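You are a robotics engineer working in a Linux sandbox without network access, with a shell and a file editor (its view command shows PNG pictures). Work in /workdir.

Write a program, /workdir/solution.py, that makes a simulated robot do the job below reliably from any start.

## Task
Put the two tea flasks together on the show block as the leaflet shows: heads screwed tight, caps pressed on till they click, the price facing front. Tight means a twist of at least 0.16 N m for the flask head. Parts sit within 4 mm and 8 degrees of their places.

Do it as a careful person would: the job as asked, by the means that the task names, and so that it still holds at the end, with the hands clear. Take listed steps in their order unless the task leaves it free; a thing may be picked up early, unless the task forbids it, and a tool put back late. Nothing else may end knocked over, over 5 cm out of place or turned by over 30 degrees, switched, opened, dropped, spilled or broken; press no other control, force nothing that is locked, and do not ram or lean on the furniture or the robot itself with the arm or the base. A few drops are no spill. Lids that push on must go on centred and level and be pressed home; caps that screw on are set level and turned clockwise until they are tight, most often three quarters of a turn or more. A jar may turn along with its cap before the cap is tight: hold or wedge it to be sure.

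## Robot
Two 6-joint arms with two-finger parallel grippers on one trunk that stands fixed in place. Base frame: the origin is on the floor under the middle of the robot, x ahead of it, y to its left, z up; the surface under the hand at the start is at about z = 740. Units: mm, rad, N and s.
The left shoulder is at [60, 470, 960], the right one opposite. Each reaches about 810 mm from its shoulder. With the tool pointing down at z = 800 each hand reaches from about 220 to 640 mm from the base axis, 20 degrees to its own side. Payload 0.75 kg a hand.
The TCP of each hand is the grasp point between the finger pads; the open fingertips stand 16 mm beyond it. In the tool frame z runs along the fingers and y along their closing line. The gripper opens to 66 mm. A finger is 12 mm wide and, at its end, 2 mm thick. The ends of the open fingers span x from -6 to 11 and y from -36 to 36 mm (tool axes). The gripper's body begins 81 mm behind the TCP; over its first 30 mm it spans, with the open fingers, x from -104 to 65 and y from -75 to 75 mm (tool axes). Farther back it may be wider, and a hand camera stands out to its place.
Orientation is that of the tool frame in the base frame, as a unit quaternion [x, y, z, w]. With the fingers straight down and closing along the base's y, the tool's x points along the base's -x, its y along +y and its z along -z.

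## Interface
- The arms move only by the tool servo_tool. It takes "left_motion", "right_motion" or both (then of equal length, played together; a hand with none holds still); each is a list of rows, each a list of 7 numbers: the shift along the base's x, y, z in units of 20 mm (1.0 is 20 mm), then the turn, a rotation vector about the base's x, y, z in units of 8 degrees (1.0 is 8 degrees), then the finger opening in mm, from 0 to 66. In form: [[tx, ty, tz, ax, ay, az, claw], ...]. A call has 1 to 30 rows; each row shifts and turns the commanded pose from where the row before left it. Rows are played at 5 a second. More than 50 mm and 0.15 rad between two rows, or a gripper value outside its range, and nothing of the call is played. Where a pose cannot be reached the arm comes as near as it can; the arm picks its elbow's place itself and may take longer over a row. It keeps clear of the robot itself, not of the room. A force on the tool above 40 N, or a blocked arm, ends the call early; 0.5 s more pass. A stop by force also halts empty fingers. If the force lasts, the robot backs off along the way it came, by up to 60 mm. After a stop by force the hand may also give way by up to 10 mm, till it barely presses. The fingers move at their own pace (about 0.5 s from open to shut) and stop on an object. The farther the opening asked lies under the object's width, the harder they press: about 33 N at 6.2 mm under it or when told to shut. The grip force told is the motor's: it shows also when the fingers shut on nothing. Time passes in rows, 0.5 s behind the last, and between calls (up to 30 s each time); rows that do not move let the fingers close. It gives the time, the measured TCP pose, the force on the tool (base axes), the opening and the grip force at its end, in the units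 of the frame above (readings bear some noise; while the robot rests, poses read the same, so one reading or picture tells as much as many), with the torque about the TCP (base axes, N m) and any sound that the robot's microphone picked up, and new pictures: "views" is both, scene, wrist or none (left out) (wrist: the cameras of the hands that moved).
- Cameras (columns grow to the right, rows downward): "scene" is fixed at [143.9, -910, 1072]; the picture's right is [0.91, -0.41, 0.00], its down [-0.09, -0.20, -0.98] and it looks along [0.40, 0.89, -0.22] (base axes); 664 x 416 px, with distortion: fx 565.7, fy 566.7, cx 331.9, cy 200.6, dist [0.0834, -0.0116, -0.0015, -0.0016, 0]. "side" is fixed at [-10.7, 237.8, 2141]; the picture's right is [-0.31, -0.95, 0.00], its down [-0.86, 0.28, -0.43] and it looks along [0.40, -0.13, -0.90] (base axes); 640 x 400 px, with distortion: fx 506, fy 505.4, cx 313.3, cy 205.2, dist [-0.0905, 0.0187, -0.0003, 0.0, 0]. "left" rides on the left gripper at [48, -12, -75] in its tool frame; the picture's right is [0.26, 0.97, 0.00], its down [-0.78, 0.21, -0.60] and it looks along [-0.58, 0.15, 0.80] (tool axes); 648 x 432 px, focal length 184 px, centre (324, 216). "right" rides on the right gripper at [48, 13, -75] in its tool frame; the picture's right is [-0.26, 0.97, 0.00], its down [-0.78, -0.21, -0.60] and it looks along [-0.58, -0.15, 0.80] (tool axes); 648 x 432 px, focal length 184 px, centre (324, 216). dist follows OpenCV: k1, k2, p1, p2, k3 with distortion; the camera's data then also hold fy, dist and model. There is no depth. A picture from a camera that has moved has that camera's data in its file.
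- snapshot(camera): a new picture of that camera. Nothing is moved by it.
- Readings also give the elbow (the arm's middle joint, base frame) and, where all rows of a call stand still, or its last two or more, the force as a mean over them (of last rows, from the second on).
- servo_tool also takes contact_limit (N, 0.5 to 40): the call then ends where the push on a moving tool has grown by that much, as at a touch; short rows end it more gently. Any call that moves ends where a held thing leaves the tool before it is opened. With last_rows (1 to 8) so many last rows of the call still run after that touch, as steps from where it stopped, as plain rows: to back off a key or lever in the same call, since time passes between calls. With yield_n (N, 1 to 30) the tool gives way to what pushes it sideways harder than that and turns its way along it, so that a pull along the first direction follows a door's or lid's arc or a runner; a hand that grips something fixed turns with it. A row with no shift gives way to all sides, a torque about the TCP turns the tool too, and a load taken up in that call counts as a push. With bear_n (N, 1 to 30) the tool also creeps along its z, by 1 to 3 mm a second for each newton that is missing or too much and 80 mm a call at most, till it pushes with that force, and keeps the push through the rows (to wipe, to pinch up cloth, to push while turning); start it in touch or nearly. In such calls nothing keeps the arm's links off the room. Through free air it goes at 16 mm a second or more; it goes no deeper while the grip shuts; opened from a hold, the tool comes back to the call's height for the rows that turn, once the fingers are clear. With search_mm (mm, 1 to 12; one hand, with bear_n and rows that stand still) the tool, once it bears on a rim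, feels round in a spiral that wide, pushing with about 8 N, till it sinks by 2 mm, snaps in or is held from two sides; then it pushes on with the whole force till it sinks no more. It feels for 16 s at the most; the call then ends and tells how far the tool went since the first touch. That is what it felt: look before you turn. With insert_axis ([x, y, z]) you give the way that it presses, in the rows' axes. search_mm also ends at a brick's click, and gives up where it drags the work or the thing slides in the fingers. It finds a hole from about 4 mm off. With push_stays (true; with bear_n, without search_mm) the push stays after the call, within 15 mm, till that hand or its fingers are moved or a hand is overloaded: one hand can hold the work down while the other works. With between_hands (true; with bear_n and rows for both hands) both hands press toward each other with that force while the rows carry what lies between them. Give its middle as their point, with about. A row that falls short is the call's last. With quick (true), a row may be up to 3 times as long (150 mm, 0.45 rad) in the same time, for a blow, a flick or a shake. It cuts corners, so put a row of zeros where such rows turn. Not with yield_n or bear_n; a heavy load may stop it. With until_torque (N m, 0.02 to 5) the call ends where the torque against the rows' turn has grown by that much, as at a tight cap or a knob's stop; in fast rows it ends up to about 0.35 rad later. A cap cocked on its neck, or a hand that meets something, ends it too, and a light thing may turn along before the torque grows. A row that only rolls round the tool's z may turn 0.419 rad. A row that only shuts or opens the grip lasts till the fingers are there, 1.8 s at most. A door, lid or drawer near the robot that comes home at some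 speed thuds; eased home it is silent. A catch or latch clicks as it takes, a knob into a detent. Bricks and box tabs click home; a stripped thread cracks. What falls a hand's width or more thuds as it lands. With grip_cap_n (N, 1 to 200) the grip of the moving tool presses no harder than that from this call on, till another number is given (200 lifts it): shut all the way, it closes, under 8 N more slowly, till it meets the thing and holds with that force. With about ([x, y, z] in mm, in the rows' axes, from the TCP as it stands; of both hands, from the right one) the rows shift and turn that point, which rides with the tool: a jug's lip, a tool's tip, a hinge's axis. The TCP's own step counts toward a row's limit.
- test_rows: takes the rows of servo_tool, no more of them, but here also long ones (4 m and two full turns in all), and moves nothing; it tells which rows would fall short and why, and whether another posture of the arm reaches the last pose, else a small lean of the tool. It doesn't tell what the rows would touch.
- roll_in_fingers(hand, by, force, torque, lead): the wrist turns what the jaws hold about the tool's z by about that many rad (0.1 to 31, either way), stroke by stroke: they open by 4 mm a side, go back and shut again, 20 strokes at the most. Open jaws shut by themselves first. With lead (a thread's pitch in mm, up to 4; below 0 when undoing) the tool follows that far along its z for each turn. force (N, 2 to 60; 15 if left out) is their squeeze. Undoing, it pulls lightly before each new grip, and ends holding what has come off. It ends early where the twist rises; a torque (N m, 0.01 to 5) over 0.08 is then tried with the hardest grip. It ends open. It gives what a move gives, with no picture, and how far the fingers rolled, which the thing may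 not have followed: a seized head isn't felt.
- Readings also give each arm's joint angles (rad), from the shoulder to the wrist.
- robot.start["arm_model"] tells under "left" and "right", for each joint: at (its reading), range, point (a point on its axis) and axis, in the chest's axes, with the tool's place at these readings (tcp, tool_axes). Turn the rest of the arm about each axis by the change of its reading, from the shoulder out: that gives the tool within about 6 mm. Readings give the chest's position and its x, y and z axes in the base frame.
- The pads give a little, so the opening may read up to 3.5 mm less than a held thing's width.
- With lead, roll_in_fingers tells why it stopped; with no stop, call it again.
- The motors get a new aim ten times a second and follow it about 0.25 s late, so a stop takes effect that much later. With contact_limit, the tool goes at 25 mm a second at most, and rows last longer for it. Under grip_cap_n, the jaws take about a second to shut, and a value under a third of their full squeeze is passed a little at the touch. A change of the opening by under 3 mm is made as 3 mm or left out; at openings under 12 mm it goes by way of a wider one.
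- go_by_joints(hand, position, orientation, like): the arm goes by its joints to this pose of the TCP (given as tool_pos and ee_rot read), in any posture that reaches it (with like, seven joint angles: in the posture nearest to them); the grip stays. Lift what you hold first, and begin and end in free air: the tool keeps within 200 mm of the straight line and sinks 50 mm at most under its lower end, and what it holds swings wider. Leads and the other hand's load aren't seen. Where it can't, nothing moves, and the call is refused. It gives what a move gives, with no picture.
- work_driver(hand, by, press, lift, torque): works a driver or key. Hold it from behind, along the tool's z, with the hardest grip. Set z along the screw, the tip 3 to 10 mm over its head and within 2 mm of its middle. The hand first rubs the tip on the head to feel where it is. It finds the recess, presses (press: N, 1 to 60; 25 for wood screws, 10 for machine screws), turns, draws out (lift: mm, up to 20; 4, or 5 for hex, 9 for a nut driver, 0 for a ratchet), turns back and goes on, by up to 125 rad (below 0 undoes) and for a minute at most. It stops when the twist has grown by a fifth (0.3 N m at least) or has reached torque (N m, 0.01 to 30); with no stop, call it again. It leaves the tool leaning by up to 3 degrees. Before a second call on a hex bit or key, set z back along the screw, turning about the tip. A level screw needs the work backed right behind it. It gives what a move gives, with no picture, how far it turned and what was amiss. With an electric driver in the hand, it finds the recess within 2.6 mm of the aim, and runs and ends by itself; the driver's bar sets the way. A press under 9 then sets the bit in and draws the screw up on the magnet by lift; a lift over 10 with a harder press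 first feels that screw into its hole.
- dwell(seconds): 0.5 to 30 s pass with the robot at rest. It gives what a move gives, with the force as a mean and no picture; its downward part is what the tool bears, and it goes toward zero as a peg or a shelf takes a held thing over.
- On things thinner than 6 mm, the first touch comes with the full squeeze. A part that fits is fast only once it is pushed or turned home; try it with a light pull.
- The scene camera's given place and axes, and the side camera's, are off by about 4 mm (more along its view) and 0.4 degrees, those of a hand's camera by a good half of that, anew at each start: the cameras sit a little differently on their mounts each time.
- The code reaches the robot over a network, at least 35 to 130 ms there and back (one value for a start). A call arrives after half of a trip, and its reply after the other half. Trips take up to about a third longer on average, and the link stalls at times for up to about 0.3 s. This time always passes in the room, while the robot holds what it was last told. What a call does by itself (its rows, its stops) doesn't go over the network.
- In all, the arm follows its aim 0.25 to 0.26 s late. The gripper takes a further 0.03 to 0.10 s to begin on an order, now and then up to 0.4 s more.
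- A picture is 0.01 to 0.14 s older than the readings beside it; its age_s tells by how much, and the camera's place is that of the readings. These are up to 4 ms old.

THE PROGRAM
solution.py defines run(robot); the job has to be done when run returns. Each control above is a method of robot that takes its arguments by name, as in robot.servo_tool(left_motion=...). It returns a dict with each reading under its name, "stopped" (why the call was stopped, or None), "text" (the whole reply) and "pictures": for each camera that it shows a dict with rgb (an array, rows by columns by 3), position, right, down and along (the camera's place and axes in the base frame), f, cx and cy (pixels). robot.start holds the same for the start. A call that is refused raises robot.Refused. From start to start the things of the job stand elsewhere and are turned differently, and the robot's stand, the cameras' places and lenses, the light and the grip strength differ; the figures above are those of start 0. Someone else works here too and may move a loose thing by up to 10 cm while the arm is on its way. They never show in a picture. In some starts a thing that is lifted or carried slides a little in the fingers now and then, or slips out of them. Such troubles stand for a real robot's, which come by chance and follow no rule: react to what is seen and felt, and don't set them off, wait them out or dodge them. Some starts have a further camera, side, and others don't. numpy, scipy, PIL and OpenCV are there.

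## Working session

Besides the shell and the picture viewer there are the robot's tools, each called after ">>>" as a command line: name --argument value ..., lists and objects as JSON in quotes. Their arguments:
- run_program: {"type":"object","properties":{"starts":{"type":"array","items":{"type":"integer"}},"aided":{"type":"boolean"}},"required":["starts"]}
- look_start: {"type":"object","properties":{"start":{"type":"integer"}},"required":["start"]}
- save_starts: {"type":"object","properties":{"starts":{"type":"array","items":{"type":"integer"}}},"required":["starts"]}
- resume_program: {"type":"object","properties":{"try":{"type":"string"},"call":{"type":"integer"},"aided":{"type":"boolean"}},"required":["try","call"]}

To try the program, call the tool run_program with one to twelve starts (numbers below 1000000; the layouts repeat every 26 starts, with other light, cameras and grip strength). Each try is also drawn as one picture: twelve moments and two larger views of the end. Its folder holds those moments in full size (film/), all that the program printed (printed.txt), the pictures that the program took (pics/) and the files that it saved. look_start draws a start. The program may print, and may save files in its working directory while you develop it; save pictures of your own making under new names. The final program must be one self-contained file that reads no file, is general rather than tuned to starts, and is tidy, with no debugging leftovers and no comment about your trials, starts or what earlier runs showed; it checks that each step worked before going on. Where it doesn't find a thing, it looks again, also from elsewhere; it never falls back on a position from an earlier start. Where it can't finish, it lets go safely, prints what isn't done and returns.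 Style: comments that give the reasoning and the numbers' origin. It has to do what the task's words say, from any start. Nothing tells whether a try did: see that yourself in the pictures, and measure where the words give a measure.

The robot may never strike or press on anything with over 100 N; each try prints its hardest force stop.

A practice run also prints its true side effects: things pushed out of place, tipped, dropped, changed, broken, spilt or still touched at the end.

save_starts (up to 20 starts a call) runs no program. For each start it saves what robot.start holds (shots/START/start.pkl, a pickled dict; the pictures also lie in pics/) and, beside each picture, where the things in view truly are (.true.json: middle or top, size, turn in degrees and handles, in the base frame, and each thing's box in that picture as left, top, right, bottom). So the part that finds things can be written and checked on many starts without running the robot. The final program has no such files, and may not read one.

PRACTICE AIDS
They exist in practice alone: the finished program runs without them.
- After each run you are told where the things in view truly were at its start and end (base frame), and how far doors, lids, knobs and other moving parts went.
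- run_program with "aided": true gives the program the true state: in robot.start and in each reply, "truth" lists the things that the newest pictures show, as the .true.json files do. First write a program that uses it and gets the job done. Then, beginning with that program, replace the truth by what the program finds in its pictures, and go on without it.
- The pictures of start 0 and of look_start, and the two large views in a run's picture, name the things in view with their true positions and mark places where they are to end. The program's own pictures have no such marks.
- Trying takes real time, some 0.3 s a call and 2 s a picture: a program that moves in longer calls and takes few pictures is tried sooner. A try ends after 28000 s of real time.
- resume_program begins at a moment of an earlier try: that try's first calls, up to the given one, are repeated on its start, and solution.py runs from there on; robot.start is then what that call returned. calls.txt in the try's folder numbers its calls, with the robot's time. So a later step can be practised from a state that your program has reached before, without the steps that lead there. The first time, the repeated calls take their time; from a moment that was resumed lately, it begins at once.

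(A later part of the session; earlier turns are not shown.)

```bash
cd /workdir; ls; ls src tmp runs; cat src/a_geom.py; cat src/b_vision.py
```

```text
pics
runs
shots
solution.py
src
start0
tmp
runs:
003_start10
004_start0
005_start1
006_start0
007_start3
007_start7
008_start0
009_start0

src:
a_geom.py
b_vision.py
c_kit.py
d_arm.py
e_room.py
g_hands.py

tmp:
__pycache__
b4.pkl
b5.pkl
b6.pkl
bundle.py
cam.py
dev.py
fm.py
harness.py
kin.py
lib0.py
lines.pkl
m.png
m2.png
mont.py
ov.py
t1.py
t10.py
t11.py
t12.py
t2.py
t3.py
t4.py
t5.py
t6.py
t7.py
t8.py
t9.py
v1.py
import functools
import itertools

import cv2
import numpy as np
from scipy.spatial import ConvexHull
from scipy.spatial.transform import Rotation

# ----------------------------------------------------------------------------
# Poses are 4 x 4 matrices, lengths are mm.
# ----------------------------------------------------------------------------
EX, EY, EZ = np.eye(3)
DEG = np.pi / 180


def unit(v):
    v = np.asarray(v, float)
    return v / np.maximum(np.linalg.norm(v, axis=-1, keepdims=True), 1e-9)


def rot(vector):
    return Rotation.from_rotvec(vector).as_matrix()


def rotvec(matrix):
    return Rotation.from_matrix(matrix[:3, :3]).as_rotvec()


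def pose(t=(0, 0, 0), R=np.eye(3)):
    T = np.eye(4)
    T[:3, :3], T[:3, 3] = R, t
    return T


def inv(T):
    return pose(-T[:3, :3].T @ T[:3, 3], T[:3, :3].T)


def apply(T, points):
    return np.asarray(points, float) @ T[:3, :3].T + T[:3, 3]


def shifted(T, by):
    return pose(T[:3, 3] + by, T[:3, :3])


def turned(T, vector, about):
    R = rot(vector)
    return pose(R @ (T[:3, 3] - about) + about, R @ T[:3, :3])


def angle_between(a, b):
    return np.arccos(np.clip(unit(a) @ unit(b), -1, 1))


def wrap(angle):
    return (angle + np.pi) % (2 * np.pi) - np.pi


def heading(vector):
    return np.arctan2(vector[1], vector[0])


def twist(T, origin):
    """The shift and the turn that lead from the pose origin to the pose T."""
    return np.r_[T[:3, 3] - origin[:3, 3], rotvec(T[:3, :3] @ origin[:3, :3].T)]


def moved(T, by):
    return pose(T[:3, 3] + by[:3], rot(by[3:]) @ T[:3, :3])


# ----------------------------------------------------------------------------
# Shapes: what hides what, and which edges a camera should see.
# ----------------------------------------------------------------------------
class Shape:
    """Tubes (round the own z) and convex solids, with the edges worth matching.

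    step is the direction in log-RGB in which the colour changes from the shape to
    whatever lies behind its outline; None where that can go either way.
    """

    def __init__(self, tubes=(), solids=(), circles=(), lines=(), flanks=None, step=None):
        self.tubes = list(tubes)                # (inner radius, outer radius, low z, high z)
        self.solids = [np.asarray(s, float) for s in solids]
        self.planes = [np.unique(ConvexHull(s).equations.round(5), axis=0) for s in self.solids]
        self.circles = list(circles)            # (radius, z)
        self.lines = [np.asarray(line, float) for line in lines]
        self.flanks = [t[1:] for t in self.tubes] if flanks is None else list(flanks)
        self.step = np.zeros(3) if step is None else unit(step)
        corners = [box((-r, r), (-r, r), (low, high)) for _, r, low, high in self.tubes] + self.solids + self.lines
        self.bounds = np.array([np.vstack(corners).min(0), np.vstack(corners).max(0)])

    def edges(self, eye, spacing):
        """Points and tangents of the edges; the flanks of a tube depend on the eye."""
        points, tangents, lines = [], [], list(self.lines)
        for radius, z in self.circles:
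            points.append(circle(radius, z, max(24, int(2 * np.pi * radius / spacing))))
            tangents.append(np.cross(EZ, points[-1]) / radius)
        for radius, low, high in self.flanks:
            if np.hypot(*eye[:2]) > 1.05 * radius:
                for a in heading(eye) + np.array([-1, 1]) * np.arccos(radius / np.hypot(*eye[:2])):
                    x, y = radius * np.cos(a), radius * np.sin(a)
                    lines.append(np.array([[x, y, low], [x, y, high]]))
        for a, b in lines:
            n = max(2, int(np.linalg.norm(b - a) / spacing))
            points.append(a + (b - a) * ((np.arange(n) + 0.5) / n)[:, None])
            tangents.append(np.tile(unit(b - a), (n, 1)))
        return (np.vstack(points), np.vstack(tangents)) if points else (np.zeros((0, 3)),) * 2

    def hides(self, points, eye, slack=0.2):
        """Whether the way from each point to the eye runs through the shape, shrunk by slack."""
        way = eye - points
        hidden = np.zeros(len(points), bool)
        with np.errstate(divide='ignore', invalid='ignore'):
            a = (way[:, :2] ** 2).sum(1)
            mid = -(points[:, :2] * way[:, :2]).sum(1) / a
            nearest = (points[:, :2] ** 2).sum(1) - a * mid ** 2
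            for inner, outer, low, high in self.tubes:
                t0, t1 = (low + slack - points[:, 2]) / way[:, 2], (high - slack - points[:, 2]) / way[:, 2]
                half = np.sqrt(((outer - slack) ** 2 - nearest) / a)
                enter = np.maximum(np.maximum(np.minimum(t0, t1), mid - half), 0)
                leave = np.minimum(np.minimum(np.maximum(t0, t1), mid + half), 1)
                bore = np.sqrt(((inner + slack) ** 2 - nearest) / a) if inner else np.nan
                hidden |= (enter < leave) & ~((enter > mid - bore) & (leave < mid + bore))
            for planes in self.planes:
                height, rate = points @ planes[:, :3].T + planes[:, 3] + slack, way @ planes[:, :3].T
                t = -height / np.where(rate == 0, 1e-12, rate)
                hidden |= np.where(rate < 0, t, 0).max(1).clip(0) < np.where(rate >= 0, t, 1).min(1).clip(None, 1)
        return hidden

    def distance(self, points):
        """How far the points are from the shape; negative inside."""
        r, z = np.hypot(points[:, 0], points[:, 1]), points[:, 2]
        nearest = np.full(len(points), np.inf)
        for inner, outer, low, high in self.tubes:
            dr, dz = np.maximum(r - outer, inner - r) if inner else r - outer, np.maximum(low - z, z - high)
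            nearest = np.minimum(nearest, np.hypot(dr.clip(0), dz.clip(0)) + np.maximum(dr, dz).clip(None, 0))
        for planes in self.planes:
            nearest = np.minimum(nearest, (points @ planes[:, :3].T + planes[:, 3]).max(1))
        return nearest

    def skin(self, spacing):
        """Points spread over the outside of the shape."""
        points = []
        for _, outer, low, high in self.tubes:
            for z in np.linspace(low, high, 2 + int((high - low) / spacing)):
                points.append(circle(outer, z, 4 + int(2 * np.pi * outer / spacing)))
        for corners in self.solids:
            for a, b, c in corners[ConvexHull(corners).simplices]:
                n = 1 + int(2 * max(np.linalg.norm([a - b, b - c, c - a], axis=1)) / spacing)
                points.append([(i * a + j * b + (n - i - j) * c) / n for i in range(n + 1) for j in range(n + 1 - i)])
        points = np.vstack(self.solids + points)
        first = np.unique(np.round(points / spacing), axis=0, return_index=True)[1]
        return points[np.union1d(first, np.arange(sum(len(s) for s in self.solids)))]


def circle(radius, z, n):
    a = np.linspace(0, 2 * np.pi, n, endpoint=False)
    return np.c_[radius * np.cos(a), radius * np.sin(a), z + 0 * a]


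def box(x, y, z):
    return np.array(list(itertools.product(x, y, z)), float)


def loop(corners):
    corners = list(corners)
    return list(zip(corners, corners[1:] + corners[:1]))


def outline(x, y, z):
    return loop([(x[0], y[0], z), (x[1], y[0], z), (x[1], y[1], z), (x[0], y[1], z)])


class Body:
    def __init__(self, shape, T):
        self.shape, self.T = shape, T

    def hides(self, points, eye, slack=0.2):
        local = np.linalg.inv(self.T)
        return self.shape.hides(apply(local, points), apply(local, eye), slack)

    def distance(self, points, cap):
        """Distances of the points from the body, worked out only where they are under cap."""
        local = apply(inv(self.T), points)
        near = ((local > self.shape.bounds[0] - cap) & (local < self.shape.bounds[1] + cap)).all(1)
        result = np.full(len(points), float(cap))
        result[near] = self.shape.distance(local[near]).clip(None, cap)
        return result


class Picture:
    """One camera picture; T is the camera's pose (right, down, along) as far as it is known."""

    def __init__(self, data):
        self.rgb = cv2.GaussianBlur(np.asarray(data['rgb'], np.float32), (0, 0), 0.6)
        # In logarithms a shadow shifts all three colours alike and exposure drops out.
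        self.log = np.log(self.rgb + 12)
        axes = Rotation.from_matrix(np.array([data['right'], data['down'], data['along']]).T)
        self.T = pose(data['position'], axes.as_matrix())
        self.f = np.array([data['f'], data.get('fy', data['f'])])
        self.centre = np.array([data['cx'], data['cy']]) - 0.5      # counted from the first pixel's middle
        self.dist = data.get('dist')
        self.size = np.array(self.rgb.shape[1::-1])
        self.screens = []                       # bodies in the way that ride with this camera

    @property
    def eye(self):
        return self.T[:3, 3]

    def project(self, points):
        p = apply(inv(self.T), points)
        xy = p[..., :2] / np.maximum(p[..., 2:], 1e-3)
        if self.dist is not None:
            k1, k2, p1, p2, k3 = self.dist
            xy = xy.clip(-1.2, 1.2)             # the lens polynomial folds back far outside the picture
            x, y = xy[..., 0], xy[..., 1]
            r2 = x * x + y * y
            gain = 1 + r2 * (k1 + r2 * (k2 + r2 * k3))
            xy = np.stack([x * gain + 2 * p1 * x * y + p2 * (r2 + 2 * x * x),
                           y * gain + 2 * p2 * x * y + p1 * (r2 + 2 * y * y)], -1)
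        return xy * self.f + self.centre

    def shows(self, uv, margin=3):
        return ((uv > margin) & (uv < self.size - 1 - margin)).all(-1)

    def screened(self, points, slack=-1.0):
        hidden = np.zeros(len(points), bool)
        for body in self.screens:
            hidden |= body.hides(apply(inv(self.T), points), np.zeros(3), slack)
        return hidden

    def at(self, image, uv):
        flat = np.asarray(uv, np.float32).reshape(-1, 2)
        pad = np.zeros((1000 - len(flat) % 1000, 2), np.float32)    # remap wants a 2-D map of modest size
        grid = np.vstack([flat, pad]).reshape(-1, 1000, 2)
        out = cv2.remap(image, grid, None, cv2.INTER_LINEAR, borderMode=cv2.BORDER_REPLICATE)
        return out.reshape(-1, *image.shape[2:])[:len(flat)].reshape(*np.shape(uv)[:-1], *image.shape[2:])


class Edges:
    """The edges of some bodies that a picture should show, and the colour steps found across them."""

    def __init__(self, picture, bodies, others, reach, outlines_only=False, gap_px=3.0):
        self.picture, eye = picture, picture.eye
        points, tangents, steps, owners = [], [], [], []
        for k, body in enumerate(bodies):
            local = apply(np.linalg.inv(body.T), eye)
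            p, t = body.shape.edges(local, max(1.0, gap_px * np.linalg.norm(local) / picture.f[0]))
            # An edge with the shape on just one side of it is part of the outline.
            side, far = 0.8 * unit(np.cross(t, p - local)), local + 3 * (p - local)
            inside = (body.shape.hides(far + 3 * side, local, 0).astype(int)
                      - body.shape.hides(far - 3 * side, local, 0))
            if not (body.shape.tubes or body.shape.solids):
                inside[:] = 1                   # bare lines are listed with the inside on their left
            keep = (inside != 0) if outlines_only else np.ones(len(p), bool)
            points.append(apply(body.T, p[keep]))
            tangents.append(t[keep] @ body.T[:3, :3].T)
            steps.append(inside[keep, None] * body.shape.step * np.linalg.det(body.T))
            owners.append(np.full(keep.sum(), k))
        points, tangents, steps, owners = (np.concatenate(a) for a in (points, tangents, steps, owners))
        seen = picture.shows(picture.project(points)) & ~picture.screened(points)
        for body in bodies:
            seen[seen] = ~body.hides(points[seen], eye)
        for body in others:
            seen[seen] = ~body.hides(points[seen], eye, -0.5)
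        self.points, self.steps, self.owners = points[seen], steps[seen], owners[seen]
        self.uv = picture.project(self.points)
        along = unit(picture.project(self.points + 0.1 * tangents[seen]) - self.uv)
        self.normals = np.c_[-along[:, 1], along[:, 0]]
        self.search(along, reach)

    def search(self, along, reach):
        """Up to six colour steps within reach of each point, to a fraction of a pixel."""
        picture = self.picture
        s = np.arange(-reach - 2, reach + 2.1, 0.5 if reach < 8 else 1.0)
        k = int(round(1 / (s[1] - s[0])))
        uv = self.uv[:, None] + s[:, None] * self.normals[:, None]
        profile = sum(picture.at(picture.rgb, uv + d * along[:, None]) for d in (-1.2, 0, 1.2)) / 3
        # Differences of the plain values put an edge where it is; dividing by the brightness
        # a little farther off on both sides weighs it the same in light and in shade.
        level = cv2.blur(profile, (6 * k + 1, 1))[:, k:-k] + 12 if len(uv) else profile[:, k:-k]
        change = (profile[:, 2 * k:] - profile[:, :-2 * k]) / level
        signed = self.steps.any(1)[:, None]
        strength = np.where(signed, (change * self.steps[:, None]).sum(2), np.linalg.norm(change, axis=2))
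        before, here, after = strength[:, :-2], strength[:, 1:-1], strength[:, 2:]
        peak = (here > before) & (here >= after) & (here > 0.02) & picture.shows(uv[:, k + 1:-k - 1], 1)
        place = s[k + 1:-k - 1] + (after - before) / np.maximum(2 * here - before - after, 1e-6) / (2 * k)
        best = np.argsort(-np.where(peak, here, 0), axis=1)[:, :6]
        self.offsets = np.take_along_axis(place, best, 1)
        found = np.take_along_axis(np.where(peak, here, 0), best, 1)
        self.weights = found ** 2 / (found ** 2 + 0.1 ** 2)     # grain stays under 0.05, true edges pass 0.1

    def shift(self, move):
        return ((self.picture.project(apply(move, self.points)) - self.uv) * self.normals).sum(1)

    def pull(self, shift, sigma):
        """How sure each point is to have its edge nearby, and how far off that lies (pixels)."""
        miss = self.offsets - shift[:, None]
        vote = self.weights * np.exp(-0.5 * (miss / sigma) ** 2)
        total = vote.sum(1)
        return total / (total + 0.15), (vote * miss).sum(1) / np.maximum(total, 1e-9)

    def support(self, shift=0.0, sigma=1.0):
        miss = self.offsets - np.reshape(shift, (-1, 1))
        return (self.weights * np.exp(-0.5 * (miss / sigma) ** 2)).max(1, initial=0)


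def freedom(shift=(0, 0, 0), turn=(0, 0, 0), axes=np.eye(3)):
    """One column (shift, turn) for each way that a thing may be off, scaled to one sigma (mm, degrees)."""
    B = np.zeros((6, 6))
    B[:3, :3], B[3:, 3:] = axes * np.broadcast_to(shift, 3), axes * np.broadcast_to(turn, 3) * DEG
    return B[:, B.any(0)]


class Fit:
    """The rigid move that lays the bodies' edges on those in the pictures.

    stages are (search reach in pixels, outlines only). Each stage shares every point out
    among the steps found near it, with a window that narrows from round to round.
    """

    def __init__(self, pictures, bodies, others, about, free, stages=((6, False), (3, False)), start=None):
        def move(a):
            twist = free @ a
            return shifted(turned(np.eye(4), twist[3:], about), twist[:3])

        a = np.zeros(free.shape[1]) if start is None else np.array(start, float)
        for reach, outlines_only in stages:
            placed = [Body(b.shape, move(a) @ b.T) for b in bodies]
            self.edges = [Edges(p, placed, others, reach, outlines_only) for p in pictures]
            back = inv(move(a))
            shifts = [e.shift(np.eye(4)) for e in self.edges]
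            slopes = [np.stack([e.shift(move(a + 0.01 * d) @ back) / 0.01 for d in np.eye(len(a))], 1)
                      for e in self.edges]
            for sigma in np.geomspace(reach / 2, max(0.6, reach / 10), 8):
                info, gradient = np.eye(len(a)), -a
                for e, shift, J in zip(self.edges, shifts, slopes):
                    sure, miss = e.pull(shift, sigma)
                    # Neighbouring points err together, so each counts as if twice as noisy.
                    w = sure / (2 * sigma) ** 2
                    info, gradient = info + (J.T * w) @ J, gradient + J.T @ (w * miss)
                a = a + np.linalg.solve(info, gradient)
                shifts = [e.shift(move(a) @ back) for e in self.edges]
        self.move, self.a, self.doubt = move(a), a, np.linalg.inv(info)
        self.covariance = free @ self.doubt @ free.T
        self.supports = [e.support(shift) for e, shift in zip(self.edges, shifts)]
        self.count = sum(len(s) for s in self.supports)
        self.total = sum(s.sum() for s in self.supports)
        self.support = self.total / max(self.count, 1)
```

```bash
cd /workdir; cat src/c_kit.py; cat src/d_arm.py
```

```text
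# ----------------------------------------------------------------------------
# The kit. All sizes were measured in close-up pictures. Places are given in the
# kit's own frame: on the floor under the middle of the show block, x away from
# the robot, y to its left. Where that frame lies is found anew in every run.
# ----------------------------------------------------------------------------
TABLE_TOP, BOARD_TOP, BLOCK_TOP = 740.0, 748.0, 758.3
BOARD_X, BOARD_Y = (-192.3, 146.2), (-429.3, 429.3)
BLOCK_X, BLOCK_Y = (-62.3, 62.3), (-115.0, 115.0)
SEATS = {1: (15.6, 60.1, BLOCK_TOP), -1: (15.6, -60.1, BLOCK_TOP)}      # by side: 1 is left, -1 is right
SLOT = (-46.0, 0.0, BLOCK_TOP)
STANDS = {1: (-102.5, 175.0, BOARD_TOP), -1: (-102.5, -175.0, BOARD_TOP)}
HOLDER = (-147.5, 0.0, BOARD_TOP)

# The board is blue and all around it is wood, which gives its outline a known colour step.
BOARD = Body(Shape(solids=[box(BOARD_X, BOARD_Y, (-1, 0))], lines=outline(BOARD_X, BOARD_Y, 0), step=(1, 0, -1)),
             pose((0, 0, BOARD_TOP)))
BLOCK = Body(Shape(solids=[box(BLOCK_X, BLOCK_Y, (BOARD_TOP, BLOCK_TOP))], step=(-1, 0, 1),
                   lines=outline(BLOCK_X, BLOCK_Y, BOARD_TOP) + outline(BLOCK_X, BLOCK_Y, BLOCK_TOP)), pose())
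SEAT = Shape(tubes=[(32.1, 36.5, 0, 8.5)], circles=[(r, z) for r in (32.1, 36.5) for z in (0.1, 8.5)])
LANDMARKS = [BOARD, BLOCK] + [Body(SEAT, pose(place)) for place in SEATS.values()]

TABLE = Body(Shape(solids=[box((-900, 900), (-1200, 1200), (600, TABLE_TOP)),
                           box(BOARD_X, BOARD_Y, (TABLE_TOP, BOARD_TOP - 1))]), pose())
SLOT_WALLS = Body(Shape(solids=[box((2.3 * s, 5.5 * s), (-34, 34), (0, 13)) for s in (1, -1)]
                        + [box((-5.5, 5.5), (31 * s, 34 * s), (0, 13)) for s in (1, -1)]), pose(SLOT))
# The leaflet on its easel, grown by the 20 mm by which its place varies.
LEAFLET = Body(Shape(solids=[[(x, y, z) for x, z in ((135, 740), (135, 752), (285, 1012), (330, 1012), (400, 740))
                              for y in (-232, 232)]]), pose())
FITTINGS = [SLOT_WALLS, LEAFLET, Body(Shape(solids=[box((-5, 5), (-21, 21), (0, 9))]), pose(HOLDER))]
FITTINGS += [Body(Shape(tubes=[(0, 25, 0, 7.5), (0, 17, 0, 13)]), pose(place)) for place in STANDS.values()]


class Kind:
    """A sort of part. Its frame is at the middle of its underside, z up when it stands as it should."""

    def __init__(self, name, shape, width, grip_height, grip_force, round_=True):
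        self.name, self.shape, self.round = name, shape, round_
        self.width, self.grip_height, self.grip_force = width, grip_height, grip_force
        self.height = shape.bounds[1, 2]
        self.skin = shape.skin(8)


BOOT = Kind('boot', Shape(tubes=[(27.6, 29.4, 0, 25.7), (0, 28, 0, 3)], flanks=[(29.4, 0, 25.7)],
                          circles=[(29.4, 25.7), (27.6, 25.7), (29.4, 0.1)]), 58.8, 21, 12)
FLASK = Kind('flask', Shape(tubes=[(0, 25.6, 0, 110), (0, 23.5, 110, 113), (17.9, 19.3, 113, 129.6)],
                            flanks=[(25.6, 0, 110), (19.3, 114, 129.6)],
                            circles=[(25.6, 0.1), (17.9, 129.6), (19.3, 129.6)]), 51.2, 88, 25)
RING = Kind('carry ring', Shape(tubes=[(20.8, 27.3, 0, 5.8)],
                                solids=[box((26, 48), (7 * s, 9.5 * s), (2, 5.5)) for s in (1, -1)]
                                + [box((45, 48), (-8, 8), (2, 5.5))],
                                circles=[(27.3, 5.8), (20.8, 5.8), (27.3, 0.1)],
                                lines=[((28, y, 5.5), (44, y, 5.5)) for y in (-9.5, -7, 7, 9.5)]
                                + [((48, -6, 5.5), (48, 6, 5.5))]), 54.6, 4, 12, round_=False)
STRAINER = Kind('strainer', Shape(tubes=[(0, 15.7, 0, 41.5), (15.3, 20.1, 41.5, 49.5)],
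                                  circles=[(20.1, 49.5), (15.3, 49.5), (20.1, 41.5), (15.7, 0.1)]), 40.2, 46, 12)
HEAD = Kind('head', Shape(tubes=[(0, 25.85, 0, 23.5), (6.4, 10.7, 23.5, 36.6)],
                          circles=[(25.85, 0.1), (25.85, 23.5), (10.7, 36.6), (6.4, 36.6)]), 51.7, 14, 30)
CAP = Kind('cap', Shape(tubes=[(0, 17.05, 0, 14.3), (0, 14.2, 14.3, 18)], flanks=[(17.05, 0, 14.3)],
                        circles=[(17.05, 0.1), (17.05, 14.3), (14.2, 18)]), 34.1, 11, 20)
SIGN_X, SIGN_Y = (-1.6, 1.6), (-28.8, 28.8)
SIGN = Kind('price sign', Shape(solids=[box(SIGN_X, SIGN_Y, (0, 47))],
                                lines=outline(SIGN_X, SIGN_Y, 47) + outline(SIGN_X, SIGN_Y, 0.1)
                                + [((x, y, 0), (x, y, 47)) for x in SIGN_X for y in SIGN_Y]),
            57.6, 36, 6, round_=False)


class Part(Body):
    def __init__(self, kind, side, colour):
        super().__init__(kind.shape, None)
        self.kind, self.side, self.colour = kind, side, colour
        self.name = {1: 'left ', -1: 'right ', 0: ''}[side] + kind.name


# ----------------------------------------------------------------------------
# The arm. Link lengths and ranges are those of robot.start["arm_model"]. Its
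# third joint is locked; the other six are counted so that both arms are alike.
# ----------------------------------------------------------------------------
SHOULDER = np.array([60.0, 470.0, 960.0])
UPPER_ARM, FOREARM, HAND = np.array([59.55, 0.0, 300.0]), 300.0, 199.7
JOINTS = [0, 1, 3, 4, 5, 6]
JOINT_SIGNS = {1: np.array([-1, 1, 1, -1, 1, -1]), -1: np.ones(6)}
JOINT_RANGE = np.array([(-3.05, 3.05), (-1.81, 1.22), (0.04, 3.10), (-3.05, 3.05), (-1.83, 2.19), (-3.05, 3.05)])
WRIST_REACH = 591.0                 # from the shoulder; rows fall short from about 597 mm on
STIFFNESS = np.array([70, 115, 180, 20, 48, 20])       # N m / rad, from the force read against the joints' lag
DOWN = np.diag([-1.0, 1.0, -1.0])   # the tool with its fingers straight down
OPEN = 66.0
PAD = np.array([4.0, 0.0, 8.0])     # the middle of the pads' last 16 mm, in the tool frame


def chain(q):
    """The tool's pose in the shoulder's frame, and each joint's axis and a point on it."""
    R, axes, frames = np.eye(3), [], []
    for angle, (i, j, k) in zip(q, [(0, 1, 2), (2, 0, 1), (2, 0, 1), (0, 1, 2), (2, 0, 1), (0, 1, 2)]):
        step = np.eye(3)
        step[i, i] = step[j, j] = np.cos(angle)
        step[j, i], step[i, j] = np.sin(angle), -np.sin(angle)
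        axes.append(R[:, k])
        R = R @ step
        frames.append(R)
    elbow = frames[1] @ UPPER_ARM
    wrist = elbow + FOREARM * frames[2][:, 2]
    return pose(wrist + HAND * R[:, 2], R), np.array(axes), np.array([0 * elbow, 0 * elbow, elbow] + [wrist] * 3)


def jacobian(q, point=(0, 0, 0)):
    T, axes, origins = chain(q)
    return np.vstack([np.cross(axes, apply(T, point) - origins).T, axes.T])


def postures(T):
    """The two elbow-up postures that give this tool pose; none where it is too far or too near."""
    wrist, upper = T[:3, 3] - HAND * T[:3, 2], np.linalg.norm(UPPER_ARM)
    reach, crank = np.linalg.norm(wrist), np.arctan2(UPPER_ARM[0], UPPER_ARM[2])
    if not 150 < reach < WRIST_REACH:
        return []
    bend = np.arccos((reach ** 2 - upper ** 2 - FOREARM ** 2) / (2 * upper * FOREARM))
    lean = (np.arctan2(np.hypot(*wrist[:2]), wrist[2])
            - np.arctan2(FOREARM * np.sin(bend), upper + FOREARM * np.cos(bend)))
    first = [heading(wrist), lean - crank, bend + crank]
    M = chain(first + [0, 0, 0])[0][:3, :3].T @ T[:3, :3]
    roll, pitch, spin = heading(M[:, 2]), np.arccos(M[2, 2].clip(-1, 1)), np.arctan2(M[2, 1], -M[2, 0])
    return [np.r_[first, roll, pitch, spin], np.r_[first, wrap(roll + np.pi), -pitch, wrap(spin + np.pi)]]


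def usual_lag(q, way):
    """How far each joint's command leads it (rad) while it moves the given way: friction and sag, as measured."""
    T, axes, _ = chain(q)
    lever, hanging = np.sin(q[1] + 0.2), axes @ np.cross(T[:3, 2], -EZ)
    lag = way * np.array([2.4, 0, 7.5, 1.7, 4.4, 2.0]) - np.array([0, 0, 4, 17 * hanging[3], 11 * hanging[4], 0])
    lag[1] = 3 - 13.5 * lever if way[1] > 0 else -30 - 29 * lever
    return lag / 1000


def finger(gap, side, corners):
    return (np.array(corners, float) + [0, (gap - OPEN) / 2, 0]) * [1, side, 1]


def gripper(gap):
    """The gripper as an obstacle. Sizes are the robot's data sheet's, shared out as the pictures show."""
    blade = [(x, y, z) for xs, ys, z in (((0, 10), (33, 36), 16), ((-27, 32), (39, 55), -50),
                                         ((-22, 26), (39, 75), -81)) for x in xs for y in ys]
    return Shape(solids=[finger(gap, 1, blade), finger(gap, -1, blade)])


PALM = Shape(solids=[box((-32, 32), (-75, 75), (-111, -81)), box((-104, -25), (-26, 26), (-140, -81)),
                     box((30, 68), (-28, 28), (-100, -68)), box((-38, 38), (-42, 42), (-225, -111))])
PALM_SKIN = PALM.skin(20)
LINK = Shape(tubes=[(0, 42, 0, 300)])


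def finger_screen(gap):
    """What the fingers hide from their own camera."""
    blade = [(9.6, 33, 17), (0.5, 33, 17), (-25, 39.5, -48), (-17, 40, -85), (24, 41, -85), (30, 41, -50),
             (20, 39, -36), (9.6, 36, 17), (0.5, 36, 17), (-17, 62, -85), (24, 62, -85), (30, 62, -50),
             (20, 56, -30), (-19, 62, -55)]
    return Shape(solids=[finger(gap, 1, blade), finger(gap, -1, blade), box((-30, 22), (-75, 75), (-110, -74))])


def finger_edges(gap):
    """The dark fingers' outlines in the tool frame, which tell how the camera sits on the hand."""
    lines = [((-0.2, 33.0, 15.1), (-22.9, 39.3, -46.5)), ((8.6, 33.1, 16), (1.2, 33.1, 16)),
             ((18.2, 55.5, -29.5), (9.3, 34.9, 16.1)), ((-17.3, 40.5, -58), (-17.5, 40.6, -66))]
    shape = Shape(lines=[finger(gap, 1, line) for line in lines], step=(1, 1, 1))
    return [Body(shape, np.diag([1.0, side, 1, 1])) for side in (1, -1)]


class Trouble(Exception):
    """A step went otherwise than planned; the job looks again and decides anew."""


class Arm:
    """One arm, seen in the kit's frame.

    The readings are degrees off the truth, but a few constants explain that to half a millimetre:
    the joints' zeros, the shoulder's place and the camera's seat. A Kalman filter learns them from
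    every picture that shows the board or the block.
    """

    # One sigma (rad, mm) of: six joint zeros; shift and turn of the shoulder and of the camera's seat;
    # and the shift and turn of the tool that all this leaves unexplained at any one place.
    DOUBT = np.r_[np.array([1.5, 1, 1, 4.5, 1, 2.5]) * DEG, 10, 10, 4, np.array([0.5, 0.5, 1]) * DEG,
                  1.6, 1.6, 3, np.full(3, 0.3 * DEG), np.full(3, 0.5), np.full(3, 0.15 * DEG)]

    def __init__(self, robot, side, kit):
        self.robot, self.side, self.name = robot, side, 'left' if side > 0 else 'right'
        self.shoulder = SHOULDER * [1, side, 1]
        self.stand = inv(kit) @ pose(self.shoulder)
        self.seat = pose((47.7, -12.7 * side, -75.45),
                         Rotation.from_euler('ZYX', [90 - 14.85 * side, 0, -36.65], degrees=True).as_matrix())
        self.x, self.P = np.zeros(24), np.diag(self.DOUBT ** 2)
        self.way, self.extra_lag = np.ones(6), {1: np.zeros(6), -1: np.zeros(6)}
        self.opening, self.push, self.heard = OPEN, np.zeros(3), ''
        self.held = self.in_hand = None
        self.read(robot.start)
        self.guess_command()

    # -- where things are ------------------------------------------------------

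    def read(self, reply):
        self.reply, self.gap = reply, reply[self.name + '_finger_gap']
        q = np.array(reply[self.name + '_joint angles'])[JOINTS] * JOINT_SIGNS[self.side]
        # Angles are told to 1 mrad only, the tool's place to 0.1 mm: let that sharpen them.
        J, miss = jacobian(q)[:3], reply[self.name + '_tool_pos'] - self.shoulder - chain(q)[0][:3, 3]
        self.q = q + J.T @ np.linalg.solve(J @ J.T + 300 ** 2 * np.eye(3), miss)

    def base(self, x=None):
        return moved(self.stand, (self.x if x is None else x)[6:12])

    def tool(self, q=None, x=None):
        x = self.x if x is None else x
        return moved(self.base(x) @ chain((self.q if q is None else q) + x[:6])[0], x[18:])

    def mount(self, x=None):
        return self.seat @ moved(np.eye(4), (self.x if x is None else x)[12:18])

    def solve(self, T, near=None):
        """The readings at which the tool truly has the pose T: all of them, or the one nearest to a posture."""
        found = [q - self.x[:6] for q in postures(inv(self.base()) @ moved(T, -self.x[18:]))]
        found = [q for q in found if (q > JOINT_RANGE[:, 0] + 0.08).all() and (q < JOINT_RANGE[:, 1] - 0.08).all()]
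        return found if near is None else min(found, key=lambda q: np.abs(q - near).sum(), default=None)

    def bodies(self):
        """The arm as an obstacle to sight and to the other arm."""
        joints = apply(self.base(), chain(self.q + self.x[:6])[2][1:4])
        links = [Body(LINK, pose(a, Rotation.align_vectors([b - a], [EZ])[0].as_matrix()))
                 for a, b in zip(joints, joints[1:])]
        return links + [Body(PALM, self.tool()), Body(gripper(self.gap), self.tool())]

    # -- calibration -----------------------------------------------------------

    def learn(self, picture, camera, bodies, others, stages, starts=(0,)):
        """Update the constants from a picture of known bodies; camera(x) is its pose as they predict it."""
        picture.T = camera(self.x)
        H = np.stack([twist(camera(self.x + 1e-3 * d), picture.T) for d in np.diag(self.DOUBT)], 1) / (1e-3 * self.DOUBT)
        # Sorted so that the first freedom is the one that moves the picture most, a turn counting at 200 mm.
        scale = np.repeat([1.0, 200.0], 3)
        spread, axes = np.linalg.eigh(H @ self.P @ H.T * np.outer(scale, scale))
        free = (axes * np.sqrt(spread))[:, ::-1] / scale[:, None]
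        # The bodies moving one way is the camera moving the other.
        fit = max((Fit([picture], bodies, others, picture.eye, -free, stages, start * np.eye(6)[0])
                   for start in starts), key=lambda f: f.total - f.a @ f.a)
        if fit.support > 0.4 and fit.a @ fit.a < 40:
            gain = self.P @ H.T @ np.linalg.inv(free).T
            step = gain @ fit.a
            self.x = self.x + step
            self.P = self.P - gain @ (np.eye(6) - fit.doubt) @ gain.T
            # Some doubt returns: for the curvature over a long step, and so that the filter never goes deaf.
            self.P += np.diag((0.01 * self.DOUBT) ** 2 + (0.02 * self.DOUBT * np.abs(step / self.DOUBT).max()) ** 2)
            picture.T = camera(self.x)
        return fit

    def look(self, others, rough=False):
        """A picture from the hand's camera, placed in the kit's frame by the landmarks in it."""
        self.read(self.robot.snapshot(camera=self.name))
        picture = Picture(self.reply['pictures'][self.name])
        if rough:
            self.learn(picture, self.mount, finger_edges(self.gap), [],
                       ((16, True), (6, True), (3, True)), starts=(-1, 0, 1))
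        picture.screens = [Body(finger_screen(self.gap), inv(self.mount()))]
        self.x[18:], self.P[18:], self.P[:, 18:] = 0, 0, 0
        self.P[18:, 18:] = np.diag(self.DOUBT[18:] ** 2)
        sight = (picture, lambda x: self.tool(x=x) @ self.mount(x), LANDMARKS, others)
        if rough:
            self.learn(*sight, ((50, True), (25, True), (10, True)), starts=(-2, -1, 0, 1, 2))
        picture.fit = self.learn(*sight, ((6, True), (3, False)))
        return picture

    # -- motion ----------------------------------------------------------------

    def lag(self, q, way):
        return usual_lag(q, way) + np.where(way > 0, self.extra_lag[1], self.extra_lag[-1])

    def guess_command(self):
        """Rows count from the commanded pose, which no reading tells: estimate it after a stop."""
        self.command, self.in_step = chain(self.q + usual_lag(self.q, np.ones(6)))[0], False

    def note(self, reply):
        self.read(reply)
        self.heard += ' '.join(line for line in reply['text'].lower().splitlines() if 'sound' in line or 'heard' in line)

    def jump(self, q):
        """Go by joints through free air; that sets the commanded pose exactly."""
        target = chain(q)[0]
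        like = np.zeros(7)
        like[JOINTS] = q * JOINT_SIGNS[self.side]
        before = self.q
        self.note(self.robot.go_by_joints(hand=self.name, position=(target[:3, 3] + self.shoulder).tolist(),
                                          orientation=Rotation.from_matrix(target[:3, :3]).as_quat().tolist(),
                                          like=like.tolist()))
        self.command, self.in_step, self.way = target, True, np.where(self.q >= before, 1.0, -1.0)

    def play(self, path, push=(0, 0, 0), free=True, **options):
        """Lead the joints through the postures, a row each, while the pads come to push with the given force.

        The joints are springs with friction, so each is commanded ahead by its lag, and by the
        deflection that the push takes. In free air, what they still miss corrects the lags.
        """
        start, aim, rows, pushes = self.q, self.q.copy(), [], np.linspace(self.push, push, len(path) + 1)[1:]
        for q, self.push in zip(path, pushes):
            change = q - aim
            goes = (change * self.way > 0) | (np.abs(change) > 0.0006)      # not worth reversing for less
            self.way, aim = np.where(goes, np.sign(change), self.way), np.where(goes, q, aim)
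            load = jacobian(aim + self.x[:6], PAD)[:3].T @ self.push / 1000
            target = chain(aim + self.lag(aim, self.way) + load / STIFFNESS)[0]
            step = twist(target, self.command)
            n = int(max(np.linalg.norm(step[:3]) / 48, np.linalg.norm(step[3:]) / 0.145)) + 1
            rows += [np.r_[step[:3] / 20 / n, step[3:] / (8 * DEG) / n, self.opening].tolist()] * n
            self.command = target
        for k in range(0, len(rows), 30):
            self.note(self.robot.servo_tool(**{self.name + '_motion': rows[k:k + 30]}, **options))
            cut_short = self.reply['stopped'] or next((key for key in self.reply if 'out of reach' in key), None)
            if cut_short:
                self.push = np.zeros(3)
                self.guess_command()
                raise Trouble(f'the {self.name} arm stopped: {cut_short}')
        if free:
            miss = np.where(np.abs(aim - start) > 0.0005, aim - self.q, 0).clip(-0.02, 0.02)
            for way, extra in self.extra_lag.items():
                extra[:] = (extra + miss * np.where(self.way == way, 0.8, 0.3)).clip(-0.03, 0.03)

    def line(self, T, step=8.0, start=None):
        """Postures along the straight way to T, slow at both ends; None where the arm cannot follow it."""
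        q = self.q if start is None else start
        origin, path = self.tool(q), []
        way = twist(T, origin)
        for share in eased(max(np.linalg.norm(way[:3]), 150 * np.linalg.norm(way[3:])) / step):
            before, q = q, self.solve(moved(origin, share * way), q)
            if q is None or np.abs(q - before).max() > 0.5:
                return None
            path.append(q)
        return path

    def glide(self, T, step=8.0, **options):
        path = self.line(T, step)
        if path is None:
            raise Trouble(f'the {self.name} arm cannot go straight there')
        self.play(path, **options)

    def settle(self, T, point=PAD, within=0.5, tries=5):
        """Correct until the given point of the tool is where the pose T has it; height matters least."""
        for _ in range(tries):
            miss = apply(T, point) - apply(self.tool(), point)
            turn = np.linalg.norm(twist(T, self.tool())[3:])
            if np.hypot(*miss[:2]) < within and abs(miss[2]) < 3 * within and turn < 1.5 * within * DEG:
                return
            self.glide(T, step=4.0)

    def grip(self, opening, force=None, rows=1):
        """Work the fingers while the arm's command stays as it is."""
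        self.opening = float(np.clip(opening, 0, OPEN))
        options = {} if force is None else {'grip_cap_n': force}
        self.note(self.robot.servo_tool(**{self.name + '_motion': [[0] * 6 + [self.opening]] * rows}, **options))


def eased(rows):
    """Shares of a way that takes this many rows at full speed; the slow end keeps the joints from coasting."""
    n = int(np.ceil(1.5 * rows)) + 1
    t = np.arange(1, n + 1) / n
    return t * t * (3 - 2 * t)


def swing(q0, q1, step=40.0):
    """Postures along the straight way in joint space."""
    longest = max(np.linalg.norm(jacobian(q) @ (q1 - q0) * np.repeat([1, 300], 3)) for q in (q0, (q0 + q1) / 2, q1))
    return [q0 + share * (q1 - q0) for share in eased(max(longest, 150 * np.abs(q1 - q0).max()) / step)]
```

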